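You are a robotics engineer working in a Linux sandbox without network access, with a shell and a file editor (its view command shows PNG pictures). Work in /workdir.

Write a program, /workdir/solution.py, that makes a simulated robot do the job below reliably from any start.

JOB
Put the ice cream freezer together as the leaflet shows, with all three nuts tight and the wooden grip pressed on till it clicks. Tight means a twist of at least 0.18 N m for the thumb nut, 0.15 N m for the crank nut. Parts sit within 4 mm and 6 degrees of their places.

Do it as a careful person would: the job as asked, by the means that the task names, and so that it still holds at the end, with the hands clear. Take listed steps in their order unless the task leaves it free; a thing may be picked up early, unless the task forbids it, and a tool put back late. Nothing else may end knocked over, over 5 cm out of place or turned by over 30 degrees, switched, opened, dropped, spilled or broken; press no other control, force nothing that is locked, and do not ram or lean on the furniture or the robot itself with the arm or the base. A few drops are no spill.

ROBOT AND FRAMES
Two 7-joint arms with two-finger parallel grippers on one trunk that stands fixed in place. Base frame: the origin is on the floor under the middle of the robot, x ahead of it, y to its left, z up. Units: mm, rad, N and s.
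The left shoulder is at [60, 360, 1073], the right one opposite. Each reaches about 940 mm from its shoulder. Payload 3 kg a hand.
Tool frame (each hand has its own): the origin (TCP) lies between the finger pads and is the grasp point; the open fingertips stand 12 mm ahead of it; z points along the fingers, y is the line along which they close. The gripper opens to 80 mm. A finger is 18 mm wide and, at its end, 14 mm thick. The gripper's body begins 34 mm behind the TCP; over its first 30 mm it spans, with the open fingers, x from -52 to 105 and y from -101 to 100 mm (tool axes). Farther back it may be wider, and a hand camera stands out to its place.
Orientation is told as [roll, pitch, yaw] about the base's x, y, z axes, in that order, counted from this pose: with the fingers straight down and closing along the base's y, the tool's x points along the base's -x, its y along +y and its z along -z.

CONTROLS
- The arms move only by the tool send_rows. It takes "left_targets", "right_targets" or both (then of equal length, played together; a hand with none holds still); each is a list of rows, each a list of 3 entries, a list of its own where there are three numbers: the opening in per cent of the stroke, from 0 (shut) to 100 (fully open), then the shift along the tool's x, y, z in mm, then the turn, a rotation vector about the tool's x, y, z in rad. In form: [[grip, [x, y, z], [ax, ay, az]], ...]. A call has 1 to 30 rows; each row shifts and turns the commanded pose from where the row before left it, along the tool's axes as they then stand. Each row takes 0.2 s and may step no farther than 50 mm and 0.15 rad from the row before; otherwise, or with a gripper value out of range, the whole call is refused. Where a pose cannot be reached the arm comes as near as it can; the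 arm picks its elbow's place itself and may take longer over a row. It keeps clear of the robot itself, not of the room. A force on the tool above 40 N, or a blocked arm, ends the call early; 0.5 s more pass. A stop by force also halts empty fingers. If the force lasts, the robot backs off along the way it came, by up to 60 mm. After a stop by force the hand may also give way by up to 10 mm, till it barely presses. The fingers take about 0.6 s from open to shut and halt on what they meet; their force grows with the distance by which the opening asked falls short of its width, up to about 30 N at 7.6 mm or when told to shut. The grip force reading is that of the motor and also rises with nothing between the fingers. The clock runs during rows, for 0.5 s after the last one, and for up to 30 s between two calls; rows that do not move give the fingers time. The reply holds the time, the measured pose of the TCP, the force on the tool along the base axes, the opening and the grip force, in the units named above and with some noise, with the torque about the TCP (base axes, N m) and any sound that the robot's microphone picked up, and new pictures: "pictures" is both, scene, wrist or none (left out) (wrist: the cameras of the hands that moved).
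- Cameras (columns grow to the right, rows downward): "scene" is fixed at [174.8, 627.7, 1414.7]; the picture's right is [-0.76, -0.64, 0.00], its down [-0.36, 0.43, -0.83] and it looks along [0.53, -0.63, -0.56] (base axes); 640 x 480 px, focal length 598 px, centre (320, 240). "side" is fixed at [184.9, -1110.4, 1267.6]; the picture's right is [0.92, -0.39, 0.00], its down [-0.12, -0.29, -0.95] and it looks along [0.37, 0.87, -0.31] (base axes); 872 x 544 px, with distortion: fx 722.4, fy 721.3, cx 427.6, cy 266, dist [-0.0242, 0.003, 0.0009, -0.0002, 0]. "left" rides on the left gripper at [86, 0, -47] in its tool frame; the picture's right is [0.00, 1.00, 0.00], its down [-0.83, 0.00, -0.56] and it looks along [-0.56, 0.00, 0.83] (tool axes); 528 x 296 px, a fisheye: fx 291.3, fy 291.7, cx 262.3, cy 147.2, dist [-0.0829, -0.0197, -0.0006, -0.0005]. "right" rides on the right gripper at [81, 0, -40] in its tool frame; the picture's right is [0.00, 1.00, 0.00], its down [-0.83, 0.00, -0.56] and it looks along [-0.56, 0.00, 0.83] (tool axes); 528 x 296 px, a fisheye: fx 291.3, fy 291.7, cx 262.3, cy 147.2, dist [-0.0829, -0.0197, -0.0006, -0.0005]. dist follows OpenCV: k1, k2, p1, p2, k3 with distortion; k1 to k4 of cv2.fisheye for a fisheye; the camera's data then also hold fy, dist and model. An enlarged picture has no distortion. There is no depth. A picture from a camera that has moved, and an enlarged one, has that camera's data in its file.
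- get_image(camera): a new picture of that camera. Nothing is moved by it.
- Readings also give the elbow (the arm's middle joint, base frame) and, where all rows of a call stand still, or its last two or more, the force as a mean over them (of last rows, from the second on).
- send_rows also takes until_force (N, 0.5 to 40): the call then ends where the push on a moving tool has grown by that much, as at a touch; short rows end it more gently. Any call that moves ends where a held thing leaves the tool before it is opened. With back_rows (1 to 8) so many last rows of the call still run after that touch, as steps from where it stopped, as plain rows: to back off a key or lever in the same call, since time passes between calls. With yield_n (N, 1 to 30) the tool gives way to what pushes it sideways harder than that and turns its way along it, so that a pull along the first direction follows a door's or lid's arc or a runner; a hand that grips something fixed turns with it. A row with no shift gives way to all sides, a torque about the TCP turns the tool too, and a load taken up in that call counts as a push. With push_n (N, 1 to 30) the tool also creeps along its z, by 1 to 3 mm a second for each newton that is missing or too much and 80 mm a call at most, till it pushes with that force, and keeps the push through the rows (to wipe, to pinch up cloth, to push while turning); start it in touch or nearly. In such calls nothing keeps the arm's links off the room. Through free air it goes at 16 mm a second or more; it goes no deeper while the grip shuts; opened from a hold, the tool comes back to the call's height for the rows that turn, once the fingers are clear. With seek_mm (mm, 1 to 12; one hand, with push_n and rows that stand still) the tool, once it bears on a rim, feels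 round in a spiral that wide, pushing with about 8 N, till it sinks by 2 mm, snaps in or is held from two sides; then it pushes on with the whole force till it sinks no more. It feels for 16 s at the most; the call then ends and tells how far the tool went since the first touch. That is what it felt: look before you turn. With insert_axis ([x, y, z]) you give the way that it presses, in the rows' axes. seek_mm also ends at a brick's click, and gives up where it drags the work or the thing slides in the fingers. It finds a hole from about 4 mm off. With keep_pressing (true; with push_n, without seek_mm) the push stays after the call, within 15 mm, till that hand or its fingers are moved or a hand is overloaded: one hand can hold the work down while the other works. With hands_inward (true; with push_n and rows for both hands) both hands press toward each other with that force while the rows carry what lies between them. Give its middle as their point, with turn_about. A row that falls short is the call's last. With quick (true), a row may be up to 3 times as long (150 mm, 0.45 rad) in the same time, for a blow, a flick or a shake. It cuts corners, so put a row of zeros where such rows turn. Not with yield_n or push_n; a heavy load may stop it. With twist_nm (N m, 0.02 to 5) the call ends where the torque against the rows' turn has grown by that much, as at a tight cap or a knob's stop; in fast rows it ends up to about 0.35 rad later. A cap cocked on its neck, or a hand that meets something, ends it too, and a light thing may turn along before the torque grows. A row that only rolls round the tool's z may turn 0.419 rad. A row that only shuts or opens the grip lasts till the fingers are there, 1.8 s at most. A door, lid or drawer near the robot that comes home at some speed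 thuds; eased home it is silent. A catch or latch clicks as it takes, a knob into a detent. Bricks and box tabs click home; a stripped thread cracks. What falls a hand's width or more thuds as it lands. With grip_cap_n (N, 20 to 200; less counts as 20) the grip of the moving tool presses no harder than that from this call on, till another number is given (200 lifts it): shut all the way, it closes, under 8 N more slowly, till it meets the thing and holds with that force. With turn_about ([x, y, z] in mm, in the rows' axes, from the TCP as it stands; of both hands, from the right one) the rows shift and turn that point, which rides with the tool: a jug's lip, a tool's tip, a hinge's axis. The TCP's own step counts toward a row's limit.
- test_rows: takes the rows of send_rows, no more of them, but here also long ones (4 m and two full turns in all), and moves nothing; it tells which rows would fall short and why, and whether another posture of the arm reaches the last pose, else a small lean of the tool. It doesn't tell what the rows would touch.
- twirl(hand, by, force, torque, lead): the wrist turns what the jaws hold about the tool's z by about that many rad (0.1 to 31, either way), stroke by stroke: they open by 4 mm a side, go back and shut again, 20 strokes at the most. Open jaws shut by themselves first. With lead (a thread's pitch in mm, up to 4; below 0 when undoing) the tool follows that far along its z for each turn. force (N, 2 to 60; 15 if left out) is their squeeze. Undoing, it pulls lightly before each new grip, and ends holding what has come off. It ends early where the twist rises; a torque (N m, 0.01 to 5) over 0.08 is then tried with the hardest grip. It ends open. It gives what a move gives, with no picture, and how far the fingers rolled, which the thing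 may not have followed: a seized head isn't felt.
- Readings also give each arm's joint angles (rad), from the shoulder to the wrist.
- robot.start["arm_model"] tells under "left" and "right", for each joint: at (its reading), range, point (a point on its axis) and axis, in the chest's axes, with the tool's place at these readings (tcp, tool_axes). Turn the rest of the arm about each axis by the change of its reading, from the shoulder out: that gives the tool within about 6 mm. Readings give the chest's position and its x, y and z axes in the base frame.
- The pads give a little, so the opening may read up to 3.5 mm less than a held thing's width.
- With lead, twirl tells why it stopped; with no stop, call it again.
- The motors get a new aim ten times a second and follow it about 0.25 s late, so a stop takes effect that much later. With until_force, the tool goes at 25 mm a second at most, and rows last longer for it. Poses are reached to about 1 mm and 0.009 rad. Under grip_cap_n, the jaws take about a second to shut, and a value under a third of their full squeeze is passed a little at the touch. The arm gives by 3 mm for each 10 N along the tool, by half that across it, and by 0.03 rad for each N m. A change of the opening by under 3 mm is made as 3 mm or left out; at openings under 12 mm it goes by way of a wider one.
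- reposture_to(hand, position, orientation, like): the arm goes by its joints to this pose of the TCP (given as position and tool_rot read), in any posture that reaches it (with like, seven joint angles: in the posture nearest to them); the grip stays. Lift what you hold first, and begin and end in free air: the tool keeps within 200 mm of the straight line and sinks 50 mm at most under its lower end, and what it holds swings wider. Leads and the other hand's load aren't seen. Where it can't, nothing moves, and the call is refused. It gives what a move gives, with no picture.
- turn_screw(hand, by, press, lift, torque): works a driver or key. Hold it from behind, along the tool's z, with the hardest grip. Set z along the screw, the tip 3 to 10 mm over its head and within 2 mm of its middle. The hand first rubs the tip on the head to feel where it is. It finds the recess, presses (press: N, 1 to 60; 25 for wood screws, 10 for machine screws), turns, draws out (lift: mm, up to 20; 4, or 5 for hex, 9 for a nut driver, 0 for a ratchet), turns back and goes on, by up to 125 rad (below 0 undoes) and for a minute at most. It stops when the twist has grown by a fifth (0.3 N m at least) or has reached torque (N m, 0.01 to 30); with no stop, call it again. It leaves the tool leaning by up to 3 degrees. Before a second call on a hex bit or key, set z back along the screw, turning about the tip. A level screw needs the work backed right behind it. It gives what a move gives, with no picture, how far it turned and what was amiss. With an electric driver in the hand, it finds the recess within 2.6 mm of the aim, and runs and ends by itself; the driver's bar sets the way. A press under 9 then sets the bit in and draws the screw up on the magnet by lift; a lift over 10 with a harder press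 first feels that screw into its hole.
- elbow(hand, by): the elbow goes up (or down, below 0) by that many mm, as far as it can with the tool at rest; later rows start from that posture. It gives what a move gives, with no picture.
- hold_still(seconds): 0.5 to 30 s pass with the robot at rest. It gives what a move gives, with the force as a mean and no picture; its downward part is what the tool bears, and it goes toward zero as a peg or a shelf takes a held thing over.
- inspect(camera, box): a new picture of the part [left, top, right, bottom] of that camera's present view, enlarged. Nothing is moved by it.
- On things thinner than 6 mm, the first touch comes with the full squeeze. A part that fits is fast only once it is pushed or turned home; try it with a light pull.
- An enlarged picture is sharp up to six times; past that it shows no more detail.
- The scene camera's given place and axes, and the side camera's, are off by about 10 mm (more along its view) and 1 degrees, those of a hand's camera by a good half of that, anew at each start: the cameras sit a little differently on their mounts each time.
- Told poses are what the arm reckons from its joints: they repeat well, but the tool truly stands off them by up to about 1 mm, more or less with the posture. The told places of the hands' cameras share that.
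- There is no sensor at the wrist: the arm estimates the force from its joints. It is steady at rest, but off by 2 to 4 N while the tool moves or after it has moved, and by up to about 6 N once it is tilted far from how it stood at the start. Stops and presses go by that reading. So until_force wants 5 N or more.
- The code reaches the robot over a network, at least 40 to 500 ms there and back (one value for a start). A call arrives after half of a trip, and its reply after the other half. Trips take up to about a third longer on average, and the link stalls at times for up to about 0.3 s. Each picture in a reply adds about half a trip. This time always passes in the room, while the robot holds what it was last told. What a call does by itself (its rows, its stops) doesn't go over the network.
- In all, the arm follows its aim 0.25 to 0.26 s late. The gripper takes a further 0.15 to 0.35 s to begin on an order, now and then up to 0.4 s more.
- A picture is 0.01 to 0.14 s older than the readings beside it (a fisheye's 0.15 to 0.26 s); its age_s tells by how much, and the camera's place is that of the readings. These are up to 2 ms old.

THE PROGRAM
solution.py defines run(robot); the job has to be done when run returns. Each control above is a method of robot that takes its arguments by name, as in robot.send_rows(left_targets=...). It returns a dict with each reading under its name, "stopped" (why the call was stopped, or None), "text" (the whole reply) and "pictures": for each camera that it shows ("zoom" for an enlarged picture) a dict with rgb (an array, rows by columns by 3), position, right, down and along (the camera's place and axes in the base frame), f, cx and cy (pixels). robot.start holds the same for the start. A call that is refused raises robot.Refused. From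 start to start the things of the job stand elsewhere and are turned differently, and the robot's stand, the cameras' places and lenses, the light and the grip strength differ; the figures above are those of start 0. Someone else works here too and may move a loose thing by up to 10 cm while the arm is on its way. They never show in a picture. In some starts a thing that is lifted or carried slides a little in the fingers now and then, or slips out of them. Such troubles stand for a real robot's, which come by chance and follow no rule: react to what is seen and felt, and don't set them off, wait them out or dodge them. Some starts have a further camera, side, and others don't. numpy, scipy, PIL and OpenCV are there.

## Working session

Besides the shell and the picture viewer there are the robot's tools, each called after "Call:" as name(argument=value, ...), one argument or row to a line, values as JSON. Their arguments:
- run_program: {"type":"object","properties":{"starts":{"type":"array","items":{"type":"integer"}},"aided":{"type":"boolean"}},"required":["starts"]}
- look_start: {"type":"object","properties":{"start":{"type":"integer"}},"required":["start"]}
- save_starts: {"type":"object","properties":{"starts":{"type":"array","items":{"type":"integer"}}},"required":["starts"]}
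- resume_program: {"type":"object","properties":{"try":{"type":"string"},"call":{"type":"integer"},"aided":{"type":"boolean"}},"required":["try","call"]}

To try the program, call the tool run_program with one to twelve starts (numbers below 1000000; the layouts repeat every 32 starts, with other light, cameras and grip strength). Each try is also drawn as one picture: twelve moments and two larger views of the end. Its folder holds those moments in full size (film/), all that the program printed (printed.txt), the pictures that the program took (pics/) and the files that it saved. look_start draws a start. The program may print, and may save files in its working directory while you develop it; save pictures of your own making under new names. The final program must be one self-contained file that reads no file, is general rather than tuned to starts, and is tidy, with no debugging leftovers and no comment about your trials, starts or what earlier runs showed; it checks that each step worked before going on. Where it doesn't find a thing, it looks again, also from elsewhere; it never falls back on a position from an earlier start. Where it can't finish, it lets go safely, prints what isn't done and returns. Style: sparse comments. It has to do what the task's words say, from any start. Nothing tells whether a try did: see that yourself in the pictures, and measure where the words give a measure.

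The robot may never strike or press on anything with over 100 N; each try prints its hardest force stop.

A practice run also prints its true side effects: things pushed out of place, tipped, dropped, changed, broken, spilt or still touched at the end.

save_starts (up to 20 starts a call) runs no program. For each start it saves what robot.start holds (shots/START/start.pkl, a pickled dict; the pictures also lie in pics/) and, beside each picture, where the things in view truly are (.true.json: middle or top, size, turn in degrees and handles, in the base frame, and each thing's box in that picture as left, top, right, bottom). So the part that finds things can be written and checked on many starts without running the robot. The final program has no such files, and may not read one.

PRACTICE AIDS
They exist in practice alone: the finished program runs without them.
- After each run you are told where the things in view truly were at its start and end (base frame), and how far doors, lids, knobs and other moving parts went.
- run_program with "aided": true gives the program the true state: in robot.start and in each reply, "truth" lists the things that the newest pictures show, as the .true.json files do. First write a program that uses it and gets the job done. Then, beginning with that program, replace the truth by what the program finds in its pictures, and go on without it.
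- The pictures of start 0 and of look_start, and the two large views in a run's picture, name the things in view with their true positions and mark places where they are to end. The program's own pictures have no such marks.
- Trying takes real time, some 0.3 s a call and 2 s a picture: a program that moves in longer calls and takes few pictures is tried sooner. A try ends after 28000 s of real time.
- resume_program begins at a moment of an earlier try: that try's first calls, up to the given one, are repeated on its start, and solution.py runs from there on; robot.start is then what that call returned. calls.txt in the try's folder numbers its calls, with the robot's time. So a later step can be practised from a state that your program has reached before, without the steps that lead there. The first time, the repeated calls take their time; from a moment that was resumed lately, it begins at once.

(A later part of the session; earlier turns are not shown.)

```bash
cd /workdir; ls; ls runs | tail -20; wc -l src/*; cat src/a_geometry.py src/b_shapes.py
```

```text
__pycache__
dev
pics
runs
shots
solution.py
src
src_v1
src_v2
start0
tab.py
030_start21
030_start27
030_start32
030_start33
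030_start35
030_start36
030_start37
030_start40
030_start42
030_start43
030_start45
031_start43
032_start43
033_start43
034_start14
035_start14
036_start46
036_start51
036_start69
036_start77
  237 src/a_geometry.py
   74 src/b_shapes.py
  259 src/c_vision.py
  126 src/d_parts.py
  236 src/e_hand.py
  507 src/f_bench.py
  315 src/g_job.py
 1754 total
"""Assembles the ice cream freezer, guided by edge models fitted to the hand cameras' pictures."""
from collections import Counter
from contextlib import suppress
from copy import copy
from functools import cached_property, lru_cache, partial
from itertools import islice

import cv2
import numpy as np
from numpy import pi
from numpy.linalg import inv, norm
from scipy.spatial import cKDTree
from scipy.spatial.transform import Rotation

TABLE = 740.0
TABLE_X, TABLE_Y = (535, 1010), (-560, 560)
WALL_Y = 625
UP = np.array([0.0, 0.0, 1.0])
NOTHING = np.zeros((0, 3))
DOWNWARD = np.diag([-1.0, 1.0, -1.0])
ON_TABLE = (5, 5, 0.3, 0.001, 0.001, 0.1)


# ---------------------------------------------------------------- geometry

def spin(v):
    return Rotation.from_rotvec(v).as_matrix()


def turn_of(R):
    return Rotation.from_matrix(R).as_rotvec()


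def frame(R=np.eye(3), p=(0, 0, 0)):
    T = np.eye(4)
    T[:3, :3], T[:3, 3] = R, p
    return T


def upright(x=0.0, y=0.0, z=0.0, yaw=0.0):
    return frame(spin(UP * yaw), (x, y, z))


def shifted(T, v):
    return frame(T[:3, :3], T[:3, 3] + v)


def raised(T, height):
    return shifted(T, UP * max(0, height - T[2, 3]))


def backed(T, distance):
    return shifted(T, -distance * T[:3, 2])


def tool_pose(p, yaw=0.0, tilt=0.0):
    """Fingers down, closing across the heading `yaw` and leaning toward it by `tilt`."""
    return frame(spin(UP * yaw) @ spin([0, -tilt, 0]) @ DOWNWARD, p)


def apply(T, P):
    return np.asarray(P, float) @ T[:3, :3].T + T[:3, 3]


def wrap(angle, period=2 * pi):
    return (angle + period / 2) % period - period / 2


def yaw_of(T):
    return np.arctan2(T[1, 0] - T[0, 1], T[0, 0] + T[1, 1])


def lean_of(T):
    return np.arccos(np.clip(T[2, 2], -1, 1))


def off_line(P, a, b):
    P, way = P - a, b - a
    return norm(P - (P @ way / (way @ way + 1e-9)).clip(0, 1)[..., None] * way, axis=-1)


def off_way(P, A, B):
    """How far the points lie from the way from pose A to pose B, seen from above."""
    return off_line(P[..., :2], A[:2, 3], B[:2, 3])


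def grid(*ranges):
    return np.stack(np.meshgrid(*ranges, indexing='ij'), -1).reshape(-1, len(ranges))


def spread(limit, step):
    n = int(np.ceil(limit / step - 1e-6))
    return np.arange(-n, n + 1) * step


def segments(ends, pitch):
    """Points along straight edges, each with its direction."""
    rows = [np.zeros((0, 6))]
    for a, b in np.array(ends, float):
        n = max(2, round(norm(b - a) / pitch))
        t = (np.arange(n)[:, None] + 0.5) / n
        rows.append(np.c_[a + t * (b - a), np.tile((b - a) / norm(b - a), (n, 1))])
    return np.vstack(rows)


def loop(corners, pitch):
    return segments(list(zip(corners, np.roll(corners, -1, 0))), pitch)


def ring(x, z, r, n):
    a = np.arange(n) * 2 * pi / n
    return np.c_[x + r * np.cos(a), r * np.sin(a), np.full(n, z)]


def circle(x, z, r):
    P = ring(x, z, r, int(16 + 1.2 * r))
    return np.c_[P, np.cross(UP, P - [x, 0, z]) / r]


def cone_planes(x, z0, z1, r0, r1, n=20):
    a, c = (np.arange(n) + 0.5) * 2 * pi / n, np.cos(pi / n)
    k = c * (r1 - r0) / (z1 - z0)
    N = np.c_[np.cos(a), np.sin(a), np.full(n, -k)]
    sides = np.c_[N, N @ [x, 0, z0] + c * r0] / np.hypot(1, k)
    return np.vstack([sides, [[0, 0, 1, z1], [0, 0, -1, -z0]]])


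def crossing(planes, P, eye, pad):
    """Where the rays from the points to the eye enter and leave a convex body."""
    rate = (eye - P) @ planes[:, :3].T
    t = (planes[:, 3] + pad - P @ planes[:, :3].T) / np.where(abs(rate) < 1e-9, 1e-9, rate)
    return np.where(rate <= -1e-9, t, 0).max(1).clip(0), np.where(rate > -1e-9, t, 1).min(1)


class Solid:
    """A convex piece, maybe hollow, with its sharp edges and points all over its skin."""

    def __init__(self, planes, edges, skin, hollow=None, barrel=None):
        self.planes, self.edges, self.skin = planes, edges, skin
        self.hollow, self.barrel = hollow, barrel

    def hides(self, P, eye):
        enter, leave = crossing(self.planes, P, eye, -0.15)
        hidden = leave > enter
        if self.hollow is not None:
            a, b = crossing(self.hollow, P, eye, 0.4)
            hidden &= (a > enter) | (b < leave)
        return hidden

    def outline(self, eye):
        if self.barrel is None:
            return self.edges
        x, z0, z1, r0, r1 = self.barrel
        grazing = (r0 + (r1 - r0) / (z1 - z0) * (eye[2] - z0)) / (np.hypot(eye[0] - x, eye[1]) + 1e-6)
        if abs(grazing) > 0.95:
            return self.edges
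        sides = np.arctan2(eye[1], eye[0] - x) + np.arccos(grazing) * np.array([-1, 1])
        ends = [[(x + r * np.cos(a), r * np.sin(a), z) for r, z in ((r0, z0), (r1, z1))] for a in sides]
        return np.vstack([self.edges, segments(ends, 1 + (z1 - z0) / 25)])


def cone_skin(x, z0, z1, r0, r1):
    t = np.linspace(0, 1, int(2 + (z1 - z0) / 8))
    return np.vstack([ring(x, z0 + k * (z1 - z0), r0 + k * (r1 - r0), int(6 + r1)) for k in t])


def cone(z0, z1, r0, r1=None, x=0.0, bore=0.0, rims='both'):
    r1 = r1 or r0
    edges = [np.zeros((0, 6))]
    edges += [circle(x, z0, r0)] if rims in ('both', 'foot') else []
    edges += [circle(x, z1, r1)] if rims in ('both', 'top') else []
    edges += [circle(x, z1, bore)] if bore and rims in ('both', 'top') else []
    hollow = cone_planes(x, z0 - 1, z1 + 1, bore, bore) if bore else None
    return Solid(cone_planes(x, z0, z1, r0, r1), np.vstack(edges), cone_skin(x, z0, z1, r0, r1),
                 hollow, (x, z0, z1, r0, r1))


def block(xs, ys, zs, sharp='xyz', pitch=3.0):
    (x0, x1), (y0, y1), (z0, z1) = sorted(xs), sorted(ys), sorted(zs)
    ends = {'x': [((x0, y, z), (x1, y, z)) for y in ys for z in zs],
            'y': [((x, y0, z), (x, y1, z)) for x in xs for z in zs],
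            'z': [((x, y, z0), (x, y, z1)) for x in xs for y in ys]}
    planes = np.c_[np.vstack([np.eye(3), -np.eye(3)]), [x1, y1, z1, -x0, -y0, -z0]]
    skin = segments(sum(ends.values(), []), 6)[:, :3]
    return Solid(planes, segments(sum((ends[k] for k in sharp), []), pitch), skin)


class Shape:
    def __init__(self, solids, marks=()):
        self.solids, self.marks = solids, list(marks)
        self.skin = np.vstack([NOTHING] + [s.skin for s in solids])

    def hides(self, P, eye):
        return np.any([np.zeros(len(P), bool)] + [s.hides(P, eye) for s in self.solids], axis=0)

    def outline(self, T, eye):
        """Edge points that are in sight from the eye, with their directions, in the shape's frame."""
        eye = apply(inv(T), eye)
        edges = np.vstack([s.outline(eye) for s in self.solids] + self.marks)
        return edges[~self.hides(edges[:, :3], eye)]


class Assembly:
    """Shapes that are fixed to one another, each at its pose in the frame of the first."""

    def __init__(self, members):
        self.members, self.skin = members, members[0][0].skin

    def hides(self, P, eye):
        return hidden_by(self.members, P, eye)

    def outline(self, T, eye):
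        own = [(shape.outline(T @ G, eye), G) for shape, G in self.members]
        edges = np.vstack([np.c_[apply(G, e[:, :3]), e[:, 3:] @ G[:3, :3].T] for e, G in own])
        return edges[~self.hides(edges[:, :3], apply(inv(T), eye))]


def hidden_by(placed, P, eye):
    hidden = np.zeros(len(P), bool)
    for shape, T in placed:
        hidden |= shape.hides(apply(inv(T), P), apply(inv(T), eye))
    return hidden


class Placement:
    """A pose to be estimated: a first guess, and how far it may be shifted and turned about a pivot."""

    def __init__(self, T, slack, pivot=None):
        self.guess, self.slack = T.copy(), np.array(slack, float)
        self.pivot = np.array(T[:3, 3] if pivot is None else pivot, float)
        self.offset = np.zeros(6)

    @property
    def T(self):
        return frame(spin(self.offset[3:]), self.pivot + self.offset[:3]) @ shifted(self.guess, -self.pivot)


# ---------------------------------------------------------------- shapes, in mm from the middle of the foot

def both_ends(make):
    return [piece for sign in (1, -1) for piece in make(sign)]


def tub_shape():
    rims = [loop(ring(0, z, r, 16), 7) for z, r in ((134.8, 83.8), (134.8, 74.1), (0, 73.7))]
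    hoops = [loop(ring(0, z, 74.4 + z * 0.075, 16), 12) for z in (18, 29.4, 99.6, 111.8)]
    wall = Solid(cone_planes(0, 0, 134.8, 73.7, 83.8, 16), np.vstack(rims + hoops), cone_skin(0, 0, 135, 75, 85),
                 cone_planes(0, 19.5, 136, 65.4, 74.2, 16))
    ears = both_ends(lambda s: [block((83 * s, 116.8 * s), (-13.8, 13.8), (127.5, 134.6)),
                                cone(134.6, 160, 2.9, x=102 * s, rims='none')])
    return Shape([wall, cone(20, 30.8, 45.8, bore=42.4, rims='top')] + ears)


def can_shape():
    return Shape([cone(0, 118, 41, bore=39)])


def dasher_shape():
    cross = both_ends(lambda s: [block((28 * s, 36 * s), (-2.45, 2.45), (0, 99.5), pitch=6),
                                 block((-2.45, 2.45), (28 * s, 36 * s), (0, 99.5), pitch=6)])
    for z in (7, 53, 97):
        cross += [block((-29, 29), (-2, 2), (z - 2.5, z + 2.5), 'x', 6),
                  block((-2, 2), (-29, 29), (z - 2.5, z + 2.5), 'y', 6)]
    return Shape([cone(0, 155, 5.9, rims='top'), block((-4.1, 4.1), (-4.1, 4.1), (155, 165.5), pitch=1.5),
                  cone(165.5, 180.5, 2.95, rims='none'), cone(180.5, 182, 2.95, 1.9, rims='top')] + cross)


def lid_shape():
    return Shape([cone(0, 8, 45, bore=6.8, rims='foot'), cone(8, 11, 45, 44, bore=6.8, rims='top'),
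                  cone(11, 28, 15, bore=6.8)])


def bridge_shape():
    side = [(94.5, 0), (55.3, 0), (55.3, 25.5), (9.5, 25.5)], [(94.5, 6.7), (63.5, 6.7), (63.5, 32.7), (9.5, 32.7)]
    lines = [[(x * s, y, z) for x, z in pair] for path in side for pair in zip(path, path[1:])
             for s in (1, -1) for y in (11.65, -11.65)]
    lines += [[(x * s, y, z) for y in (11.65, -11.65)] for path in side for x, z in path[1:3] for s in (1, -1)]
    width = (-11.65, 11.65)
    ends = both_ends(lambda s: [block((14 * s, 63.5 * s), width, (25.5, 32.7), ''),
                                block((55.3 * s, 63.5 * s), width, (0, 32), ''),
                                block((56 * s, 97 * s), width, (0, 6.7), ''), cone(0, 6.7, 14, x=102 * s, bore=3.2)])
    return Shape([cone(25, 41.8, 15.05, bore=6.6)] + ends, [segments(lines, 3)])


def crank_shape():
    hole = loop([(4.05 * a, 4.05 * b, 11.9) for a, b in ((1, 1), (-1, 1), (-1, -1), (1, -1))], 1.3)
    return Shape([cone(0, 11.9, 14), block((9, 73), (-8.05, 8.05), (0, 10.9), 'x'), cone(0, 11.9, 12, x=80),
                  cone(11.9, 37, 3.95, x=80, rims='none'), cone(37, 37.9, 3.95, 2.9, x=80, rims='top')], [hole])


def nut_shape(neck, radius, top):
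    return Shape([cone(0, neck, 8, bore=3.25, rims='foot'), cone(neck, 15, radius, bore=3.25, rims='foot'),
                  cone(15, 16, radius, top, bore=3.25, rims='top')], [circle(0, 0, 4.8)])


def grip_shape():
    return Shape([cone(0, 26, 11, 13.35, rims='foot'), cone(26, 36, 13.35, 13.55, rims='none'),
                  cone(36, 42, 13.55, 11, rims='top')])


def fingers_shape(opening):
    gap = opening / 2
    lines = np.array([[(9, 1.5, 9.4), (9, 12, 9.4)], [(9, 9.43, 8), (9, 9.49, -5)], [(9, 14.45, 7), (9, 14.55, -5)],
                      [(7, 8.65, -5.85), (-7, 8.67, -5.85)], [(-8.68, 1, -5.85), (-8.68, 8, -5.85)],
                      [(9, 17.17, -8), (9, 24.66, -19)]]) + [0, gap, 0]
    steps = (0.3, 14.5, -6, 10.5), (9, 19, -12, -6), (12, 24, -19, -12), (12, 26, -36, -19)
    solids = both_ends(lambda s: [block((-9, 9), (s * (gap + a), s * (gap + b)), zs, '') for a, b, *zs in steps])
    cover = Shape(solids + [block((-19, 19), (-100, 100), (-90, -35), '')])
    return cover, Shape([], [segments(lines * [1, s, 1], 0.8) for s in (1, -1)])
```

```bash
cd /workdir; cat src/c_vision.py src/d_parts.py
```

```text
# ---------------------------------------------------------------- vision

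class View:
    """An undistorted picture of a hand camera, whose true seat on the hand is `mount`."""

    def __init__(self, picture, mount, covers=()):
        self.rgb, self.mount, self.covers = picture['rgb'], mount, list(covers)
        self.f, self.centre = picture['f'], np.array([picture['cx'], picture['cy']])
        self.size = np.array(self.rgb.shape[1::-1])
        self.tool = camera_frame(picture) @ inv(mount.guess)
        self.soft = cv2.GaussianBlur(np.sqrt(self.rgb.astype(np.float32) + 8), (0, 0), 0.8)

    @property
    def camera(self):
        return self.tool @ self.mount.T

    def project(self, P):
        v = apply(inv(self.camera), P)
        return v[..., :2] / np.maximum(v[..., 2:], 1) * self.f + self.centre

    def scale(self, point):
        """Pixels for each mm at that point."""
        return self.f / max(apply(inv(self.camera), point)[2], 40)

    def inside(self, u, margin=0):
        return np.all((u >= margin) & (u < self.size - 1 - margin), axis=-1)

    def covered(self, P, others=()):
        return hidden_by([*self.covers, *others], P, self.camera[:3, 3])

    def outline(self, shape, T):
        """Edge points of the shape in its own frame, and the edges' normals in the picture."""
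        edges = shape.outline(T, self.camera[:3, 3])
        P = edges[:, :3]
        along = self.project(apply(T, P + 0.1 * edges[:, 3:])) - self.project(apply(T, P))
        length = norm(along, axis=1) + 1e-9
        keep = length > 0.25 * np.median(length)
        return P[keep], (along[:, ::-1] * [-1, 1] / length[:, None])[keep]

    def shown(self, shape, T, others):
        """The share of the shape's edges that nothing else hides."""
        P = apply(T, self.outline(shape, T)[0])
        return np.mean(self.inside(self.project(P), 4) & ~self.covered(P, others))

    def nearest_edges(self, u, normal, width):
        """Offset along each normal to the most likely edge in the picture, and its strength."""
        steps = np.arange(-width - 1, width + 1.01, 0.5)
        profile = 0
        for k in (-1.5, 0, 1.5):
            q = (u + k * normal[:, ::-1] * [-1, 1])[:, None] + steps[:, None] * normal[:, None]
            profile = profile + cv2.remap(self.soft, q.astype(np.float32), None, cv2.INTER_LINEAR) / 3
        g, steps = norm(profile[:, 2:] - profile[:, :-2], axis=2), steps[1:-1]
        peak = (g[:, 1:-1] >= g[:, 2:]) & (g[:, 1:-1] > g[:, :-2])
        merit = peak * np.sqrt(g[:, 1:-1]) * np.exp(-(steps[1:-1] / width) ** 2)
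        i, j = np.arange(len(u)), merit.argmax(1) + 1
        a, b, c = g[i, j - 1], g[i, j], g[i, j + 1]
        return steps[j] + 0.25 * ((a - c) / np.minimum(a - 2 * b + c, -1e-6)).clip(-2, 2), b * peak.any(1)

    @cached_property
    def gradients(self):
        return [cv2.Sobel(self.soft, cv2.CV_32F, dx, 1 - dx) / 8 for dx in (1, 0)]

    @cached_property
    def grain(self):
        return 0.04 + 2 * float(np.percentile(norm(self.gradients[0], axis=2), 40))

    @cached_property
    def tints(self):
        """Brightness, redness and yellowness of each pixel, as logarithms against the table's."""
        colour = 2 * np.log(self.soft)
        u = self.project(grid(np.arange(*TABLE_X, 10), np.arange(*TABLE_Y, 10), [TABLE]))
        u = u[self.inside(u)].astype(int)
        colour = colour - np.median(colour[u[:, 1], u[:, 0]], axis=0)
        return colour @ np.array([[1 / 3, 1 / 3, 1 / 3], [1, -1, 0], [-1, 2, -1]]).T

    def tinted(self, tint):
        return np.all((self.tints > tint[0]) & (self.tints < tint[1]), axis=-1)

    def share(self, tint, P, others):
        """How many of the points in sight have the tint."""
        u = self.project(P)
        u = u[self.inside(u) & ~self.covered(P, others)].astype(int)
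        return self.tinted(tint)[u[:, 1], u[:, 0]].sum() / max(len(u), 1)

    def edge_maps(self, tolerance):
        """For eight directions, how much more an edge stands out near each pixel than round about."""
        gx, gy = self.gradients
        g = [norm(gx * np.cos(k * pi / 8) + gy * np.sin(k * pi / 8), axis=2) for k in range(8)]
        disc = cv2.getStructuringElement(cv2.MORPH_ELLIPSE, (2 * tolerance + 1,) * 2)
        maps = []
        for k in range(8):
            clear = np.maximum(g[k] - 1.5 * g[k - 4], 0) ** 2
            near = cv2.dilate((clear / (clear + (1.5 * self.grain) ** 2)).astype(np.float32), disc)
            maps.append(near - 0.7 * cv2.blur(near, (12 * tolerance + 9,) * 2))
        return np.array(maps)


def camera_frame(picture):
    axes = np.array([picture['right'], picture['down'], picture['along']]).T
    return frame(Rotation.from_matrix(axes).as_matrix(), picture['position'])


class Play:
    """A small shift along one direction, by which a view may differ from the others."""

    def __init__(self, way):
        self.way, self.slack, self.offset = way / (norm(way) + 1e-9), np.array([0.5]), np.zeros(1)


class Sight:
    """A shape in a view; it is placed in the tool's frame if it rides on the hand."""

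    def __init__(self, view, shape, placement, riding=False, behind=(), trust=0.3, play=np.zeros(3)):
        self.view, self.shape, self.placement, self.behind = view, shape, placement, behind
        self.parent, self.play = view.tool if riding else np.eye(4), Play(play)
        self.trust, self.count, self.agreement = trust, 0, 0.0

    @property
    def T(self):
        return shifted(self.parent @ self.placement.T, self.play.way * self.play.offset)

    def associate(self, width):
        view, T = self.view, self.T
        P, normal = view.outline(self.shape, T)
        u = view.project(apply(T, P))
        keep = view.inside(u, 4) & ~view.covered(apply(T, P), self.behind)
        self.points, self.normal, self.count = P[keep], normal[keep], keep.sum()
        if self.count:
            offset, strength = view.nearest_edges(u[keep], self.normal, width)
            self.found = u[keep] + offset[:, None] * self.normal
            self.weight = (strength > view.grain) * np.minimum(strength / (5 * view.grain), 1)

    def linearise(self):
        """Residuals in pixels, and their slopes by each of the unknowns."""
        view, T, camera = self.view, self.T, self.view.camera
        X = apply(T, self.points)
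        v = apply(inv(camera), X)
        residual = np.sum((view.project(X) - self.found) * self.normal, axis=1)
        a = np.c_[self.normal, -np.sum(self.normal * v[:, :2], axis=1) / v[:, 2]]
        a = a * view.f / v[:, 2:] @ camera[:3, :3].T
        slopes = [np.c_[a @ base[:3, :3], np.cross(X - apply(base, p.pivot + p.offset[:3]), a) @ base[:3, :3]]
                  for base, p in ((self.parent, self.placement), (view.tool, view.mount))]
        near = 1 + 0.25 * view.f / np.median(v[:, 2])
        self.agreement = np.mean((abs(residual) < near) & (self.weight > 0))
        return residual, {self.placement: slopes[0], view.mount: -slopes[1], self.play: a @ self.play.way[:, None]}


def fit(sights, free, widths):
    """Changes the free unknowns till the shapes' edges lie on those of the pictures."""
    slack = np.concatenate([p.slack for p in free]) + 1e-6
    for width in widths:
        for sight in sights:
            sight.associate(width)
        for _ in range(4):
            H = np.diag(slack ** -2)
            b = H @ np.concatenate([p.offset for p in free])
            for sight in sights:
                if not sight.count:
                    continue
                r, slopes = sight.linearise()
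                J = np.hstack([slopes.get(p, np.zeros((len(r), len(p.slack)))) for p in free])
                w = sight.trust * sight.weight / (1 + (r / max(0.6, width / 4)) ** 2)
                H, b = H + J.T @ (w[:, None] * J), b + J.T @ (w * r)
            for p, step in zip(free, np.split(np.linalg.solve(H, b), np.cumsum([len(p.slack) for p in free]))):
                p.offset = p.offset - step


def match(view, maps, shape, T, shifts, others=()):
    """How well the shape's edges agree with the picture at each of the shifts from T."""
    P, normal = view.outline(shape, T)
    P, normal = apply(T, P[::1 + len(P) // 200]), normal[::1 + len(P) // 200]
    clear = ~view.covered(P, others)
    direction = np.round(np.arctan2(normal[clear, 1], normal[clear, 0]) * 8 / pi).astype(int) % 8
    u = view.project(P[clear] + shifts[:, None])
    inside = view.inside(u)
    u = np.round(u * inside[..., None]).astype(int)
    total = np.sum(maps[direction, u[..., 1], u[..., 0]] * inside, axis=1)
    return total / np.maximum(inside.sum(1), 0.5 * len(P) + 1)


def locate(views, shape, T, pivot, reach, turns, slack, riding=False, behind=(), thrift=0.1):
    """Searches round pose T, by shifts up to `reach` and the turns about the pivot, and fits the best.

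    Gives the pose, and the share of the edges in sight that the worst picture bears out.
    """
    parents = [view.tool if riding else np.eye(4) for view in views]
    scale = max(view.scale(apply(parent, pivot)) for view, parent in zip(views, parents))
    step = max(0.8, 2.5 / scale, max(reach) / 10)
    shifts = grid(*[spread(r, step) for r in reach])
    tolerance = int(np.ceil(0.6 * step * scale))
    guesses = [frame(spin(turn), pivot) @ shifted(T, -pivot) for turn in turns]
    scores = -0.03 * norm(shifts, axis=1) / max(reach) - thrift * norm(turns, axis=1)[:, None]
    for view, parent in zip(views, parents):
        maps = view.edge_maps(tolerance)
        scores += [match(view, maps, shape, parent @ G, shifts @ parent[:3, :3].T, behind) for G in guesses]
    i, j = np.unravel_index(scores.argmax(), scores.shape)
    placement = Placement(T, slack, pivot)
    placement.offset = np.r_[shifts[j], turns[i]]
    across = np.cross(views[0].camera[:3, 3] - pivot, views[-1].camera[:3, 3] - pivot) * (not riding)
    sights = [Sight(view, shape, placement, riding, behind, play=across) for view in views]
    fit(sights, [placement] + [sight.play for sight in sights], np.geomspace(2 * tolerance + 2, 2.5, 4))
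    return placement.T, min(sight.agreement * min(1, sight.count / 8) for sight in sights)


def scan(view, part, stance, others):
    """The likeliest poses of a part that rests on the table in this stance, best first."""
    radius, height = part.radius(stance), apply(stance, part.heart)[2] * UP
    step = 3 + radius / 25
    spots = grid(np.arange(*TABLE_X, step), np.arange(*TABLE_Y, step), [TABLE])
    u = view.project(spots + height)
    spots, u = spots[view.inside(u)], u[view.inside(u)].astype(int)
    if not len(spots):
        return []
    scale = view.scale(spots.mean(0))
    size = int(part.blot * scale) * 2 + 1
    tinted = cv2.blur(view.tinted(part.tint).astype(np.float32), (size, size))
    spots = spots[tinted[u[:, 1], u[:, 0]] > part.fill]
    spots = spots[~view.covered(spots + height, others)]
    maps = view.edge_maps(int(np.ceil(0.6 * step * scale)))
    cells = np.unique(spots // 100, axis=0, return_inverse=True)[1].ravel()
    found = []
    for cell in np.unique(cells):
        here = spots[cells == cell]
        middle = here.mean(0)
        for yaw in spread(part.period_in(stance) / 2, 1.5 * step / radius):
            T = upright(*middle, yaw) @ stance
            score = match(view, maps, part.shape, T, here - middle)
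            found.append((score.max(), shifted(T, here[score.argmax()] - middle)))
    return [T for _, T in sorted(found, key=lambda item: -item[0])]


def recognise(view, part, T, others, reach=8, sway=0.06):
    """Fits a part near pose T; gives its pose and how well edges and colour bear it out."""
    radius = part.radius(T)
    turns = spread(min(sway, part.period_in(T)), 5 / radius)[:, None] * UP
    T, agreement = locate([view], part.shape, T, apply(T, part.heart), (reach, reach, 0), turns, ON_TABLE,
                          behind=others)
    body = apply(T, part.heart + 0.85 * (part.shape.skin - part.heart))
    around = ring(0, 0, radius + 9, 40) + [*apply(T, part.heart)[:2], TABLE]
    plausible = (view.share(part.tint, body, others) > 0.4
                 and view.share(BARE, around, [*others, (part.shape, T)]) > 0.4)
    return T, agreement * plausible * min(1, 2 * view.shown(part.shape, T, others))


def best_stance(views, part, spot, others):
    """Tries each stance in close views of a part near the spot; gives the best pose and how well it fits."""
    found = []
    for stance in part.stances:
        T = upright(*spot[:2], TABLE) @ stance
        height, turns = T[2, 3], spread(part.period_in(stance) / 2, 3 / part.radius(stance))[:, None] * UP
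        for reach in (20, 4):
            T[2, 3] = height
            T, agreement = locate(views, part.shape, T, apply(T, part.heart), (reach, reach, 0), turns,
                                  (20, 20, 2, 0.001, 0.001, 1), behind=others, thrift=0)
            turns = np.zeros((1, 3))
        found.append((T, agreement - 0.1 * max(0, abs(T[2, 3] - height) - 1.5)))
    return max(found, key=lambda item: item[1])


# ---------------------------------------------------------------- parts

# Least and greatest brightness, redness and yellowness.
WOOD = (-2, 0.15, -0.3), (0.8, 0.7, 0.33)
BRASS = (-1.2, -0.15, 0.3), (1.2, 0.5, 3)
RED = (-2, 0.6, -3), (1, 3, -0.3)
BLACK = (-5, -0.3, -0.3), (-0.55, 0.3, 0.3)
STEEL = (-1.5, -0.2, -0.25), (2, 0.2, 0.25)
BARE = (-1.2, -0.16, -0.16), (0.42, 0.16, 0.16)


class Part:
    """A kind of thing. It looks the same after a turn by `period`; 0 stands for round.

    Its tint has at least the share `fill` in what is seen within `blot` mm of its `heart`. The `holds`
    are fit for mounting it, the `pinches` only for moving it about, and `falls` are the ways it may lie.
    """

    def __init__(self, name, shape, period, tint, heart, blot, holds, pinches=(), falls=(), fill=0.4):
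        self.name, self.shape, self.period, self.tint, self.fill = name, shape, period, tint, fill
        self.heart, self.blot, self.holds, self.pinches = np.array(heart, float), blot, holds, list(pinches)
        self.stances = [self.tipped(*fall) for fall in ((0, 0), *falls)]

    def tipped(self, heading, angle):
        """Its pose on level ground, with the heart over the origin, when tipped toward the heading."""
        R = spin([0, angle, 0]) @ spin(-heading * UP)
        x, y, _ = R @ self.heart
        return frame(R, (-x, -y, -(self.shape.skin @ R[2]).min()))

    def radius(self, T):
        return norm((self.shape.skin - self.heart) @ T[:2, :3].T, axis=1).max()

    def period_in(self, T):
        return self.period if abs(T[2, 2]) > 0.9 else 2 * pi


class Hold:
    """A pose of the tool in a part's frame, and the width between the pads."""

    def __init__(self, T, width, pinch=False):
        self.T, self.width, self.opening, self.pinch = T, width, min(width + 16, 80), pinch

    def way_out(self, T):
        return -T[:3, 2] if self.pinch else UP


COMPASS = np.arange(24) * pi / 12
TILTS = 0, 0.3, -0.3, 0.55, -0.55
SLANT = pi / 24


def poses_round(x, z, offset, yaws, tilts):
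    return [tool_pose((x - s * np.sin(a), s * np.cos(a), z), a, tilt)
            for a in yaws for s in {offset, -offset} for tilt in tilts]


def holds_at(x, z, width, offset=0.0, yaws=COMPASS, tilts=TILTS):
    return [Hold(T, width) for T in poses_round(x, z, offset, yaws, tilts)]


def pinches_at(x, z, width, offset=0.0, yaws=COMPASS):
    return [Hold(backed(T, 6), width, True) for T in poses_round(x, z, offset, yaws, spread(pi, SLANT))]


def nut_part(name, shape, tint, width):
    return Part(name, shape, 0, tint, (0, 0, 10), 9, holds_at(0, 15, width, tilts=[0]),
                pinches_at(0, 12.5, width) + pinches_at(0, 3.5, width), [(0, pi / 2), (0, pi)])


STAVES = [(k + 0.5) * pi / 8 + half for k in range(-3, 3) for half in (0, pi)]
ACROSS = dict(yaws=(0, pi), tilts=TILTS[:3])
TUB = Part('tub', tub_shape(), pi, WOOD, (0, 0, 90), 85, holds_at(0, 127, 9.5, 77, STAVES, [0])
           + holds_at(104, 134, 27.6, **ACROSS) + holds_at(-104, 134, 27.6, **ACROSS), fill=0.2)
CAN = Part('can', can_shape(), 0, STEEL, (0, 0, 60), 25, holds_at(0, 106, 3.6, 40),
           pinches_at(0, 104, 3.6, 40)
           + [Hold(backed(T, 27), 75.5, True) for T in poses_round(0, 59, 0, COMPASS, (pi / 2, -pi / 2))],
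           [(0, pi / 2)])
DASHER = Part('dasher', dasher_shape(), pi / 2, STEEL, (0, 0, 60), 36, holds_at(0, 152, 11.5),
              pinches_at(0, 135, 11.5), [(pi / 4, pi / 2), (0, pi / 2)])
LID = Part('lid', lid_shape(), 0, STEEL, (0, 0, 11), 25, holds_at(0, 32, 29.2), pinches_at(0, 24, 29.2))
BRIDGE = Part('bridge', bridge_shape(), pi, RED, (0, 0, 30), 12,
              holds_at(-30, 32, 23.5, yaws=[0]) + holds_at(30, 32, 23.5, yaws=[pi]),
              pinches_at(0, 36, 29.2) + pinches_at(0, 41, 29.2) + pinches_at(0, 45, 29.2), [(pi / 2, pi / 2)])
CRANK = Part('crank arm', crank_shape(), 2 * pi, RED, (38, 0, 8), 8, holds_at(26, 14.5, 15.4, 0, [pi], TILTS[:3]),
             pinches_at(42, 12, 15.4, yaws=(0, pi)) + pinches_at(80, 27, 7.9), [(pi / 2, pi / 2), (-pi / 2, pi / 2)])
PIN_HOLDS = holds_at(80, 31, 7.9, 0, [pi], (0.4, 0.5)) + holds_at(80, 31, 7.9, 0, [0], (-0.5, -0.8))
THUMB_NUT = nut_part('thumb nut', nut_shape(5.8, 12.9, 12.05), BRASS, 25.2)
CRANK_NUT = nut_part('crank nut', nut_shape(5.5, 14.4, 14), BLACK, 29)
GRIP = Part('wooden grip', grip_shape(), 0, WOOD, (0, 0, 26), 9, holds_at(0, 28, 26.1, tilts=[0]),
            pinches_at(0, 28, 26.1), [(0, 1.48)])


class Thing:
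    """A part in the room. `seat` is its place in the tub's frame, once it is mounted.

    It is `doubtful` where it was found anew from afar, so that it may have been taken for standing.
    """

    def __init__(self, part):
        self.part, self.T, self.seat, self.lost, self.doubtful = part, None, None, True, False

    @property
    def skin(self):
        return apply(self.T, self.part.shape.skin)

    @property
    def top(self):
        return self.skin[:, 2].max()

    @property
    def on_table(self):
        return self.skin[:, 2].min() < TABLE + 10

    @property
    def fallen(self):
        return lean_of(self.T) > 0.5

    @property
    def heart(self):
        return apply(self.T, self.part.heart)


def skins(things):
    return np.vstack([NOTHING] + [thing.skin for thing in things])
```

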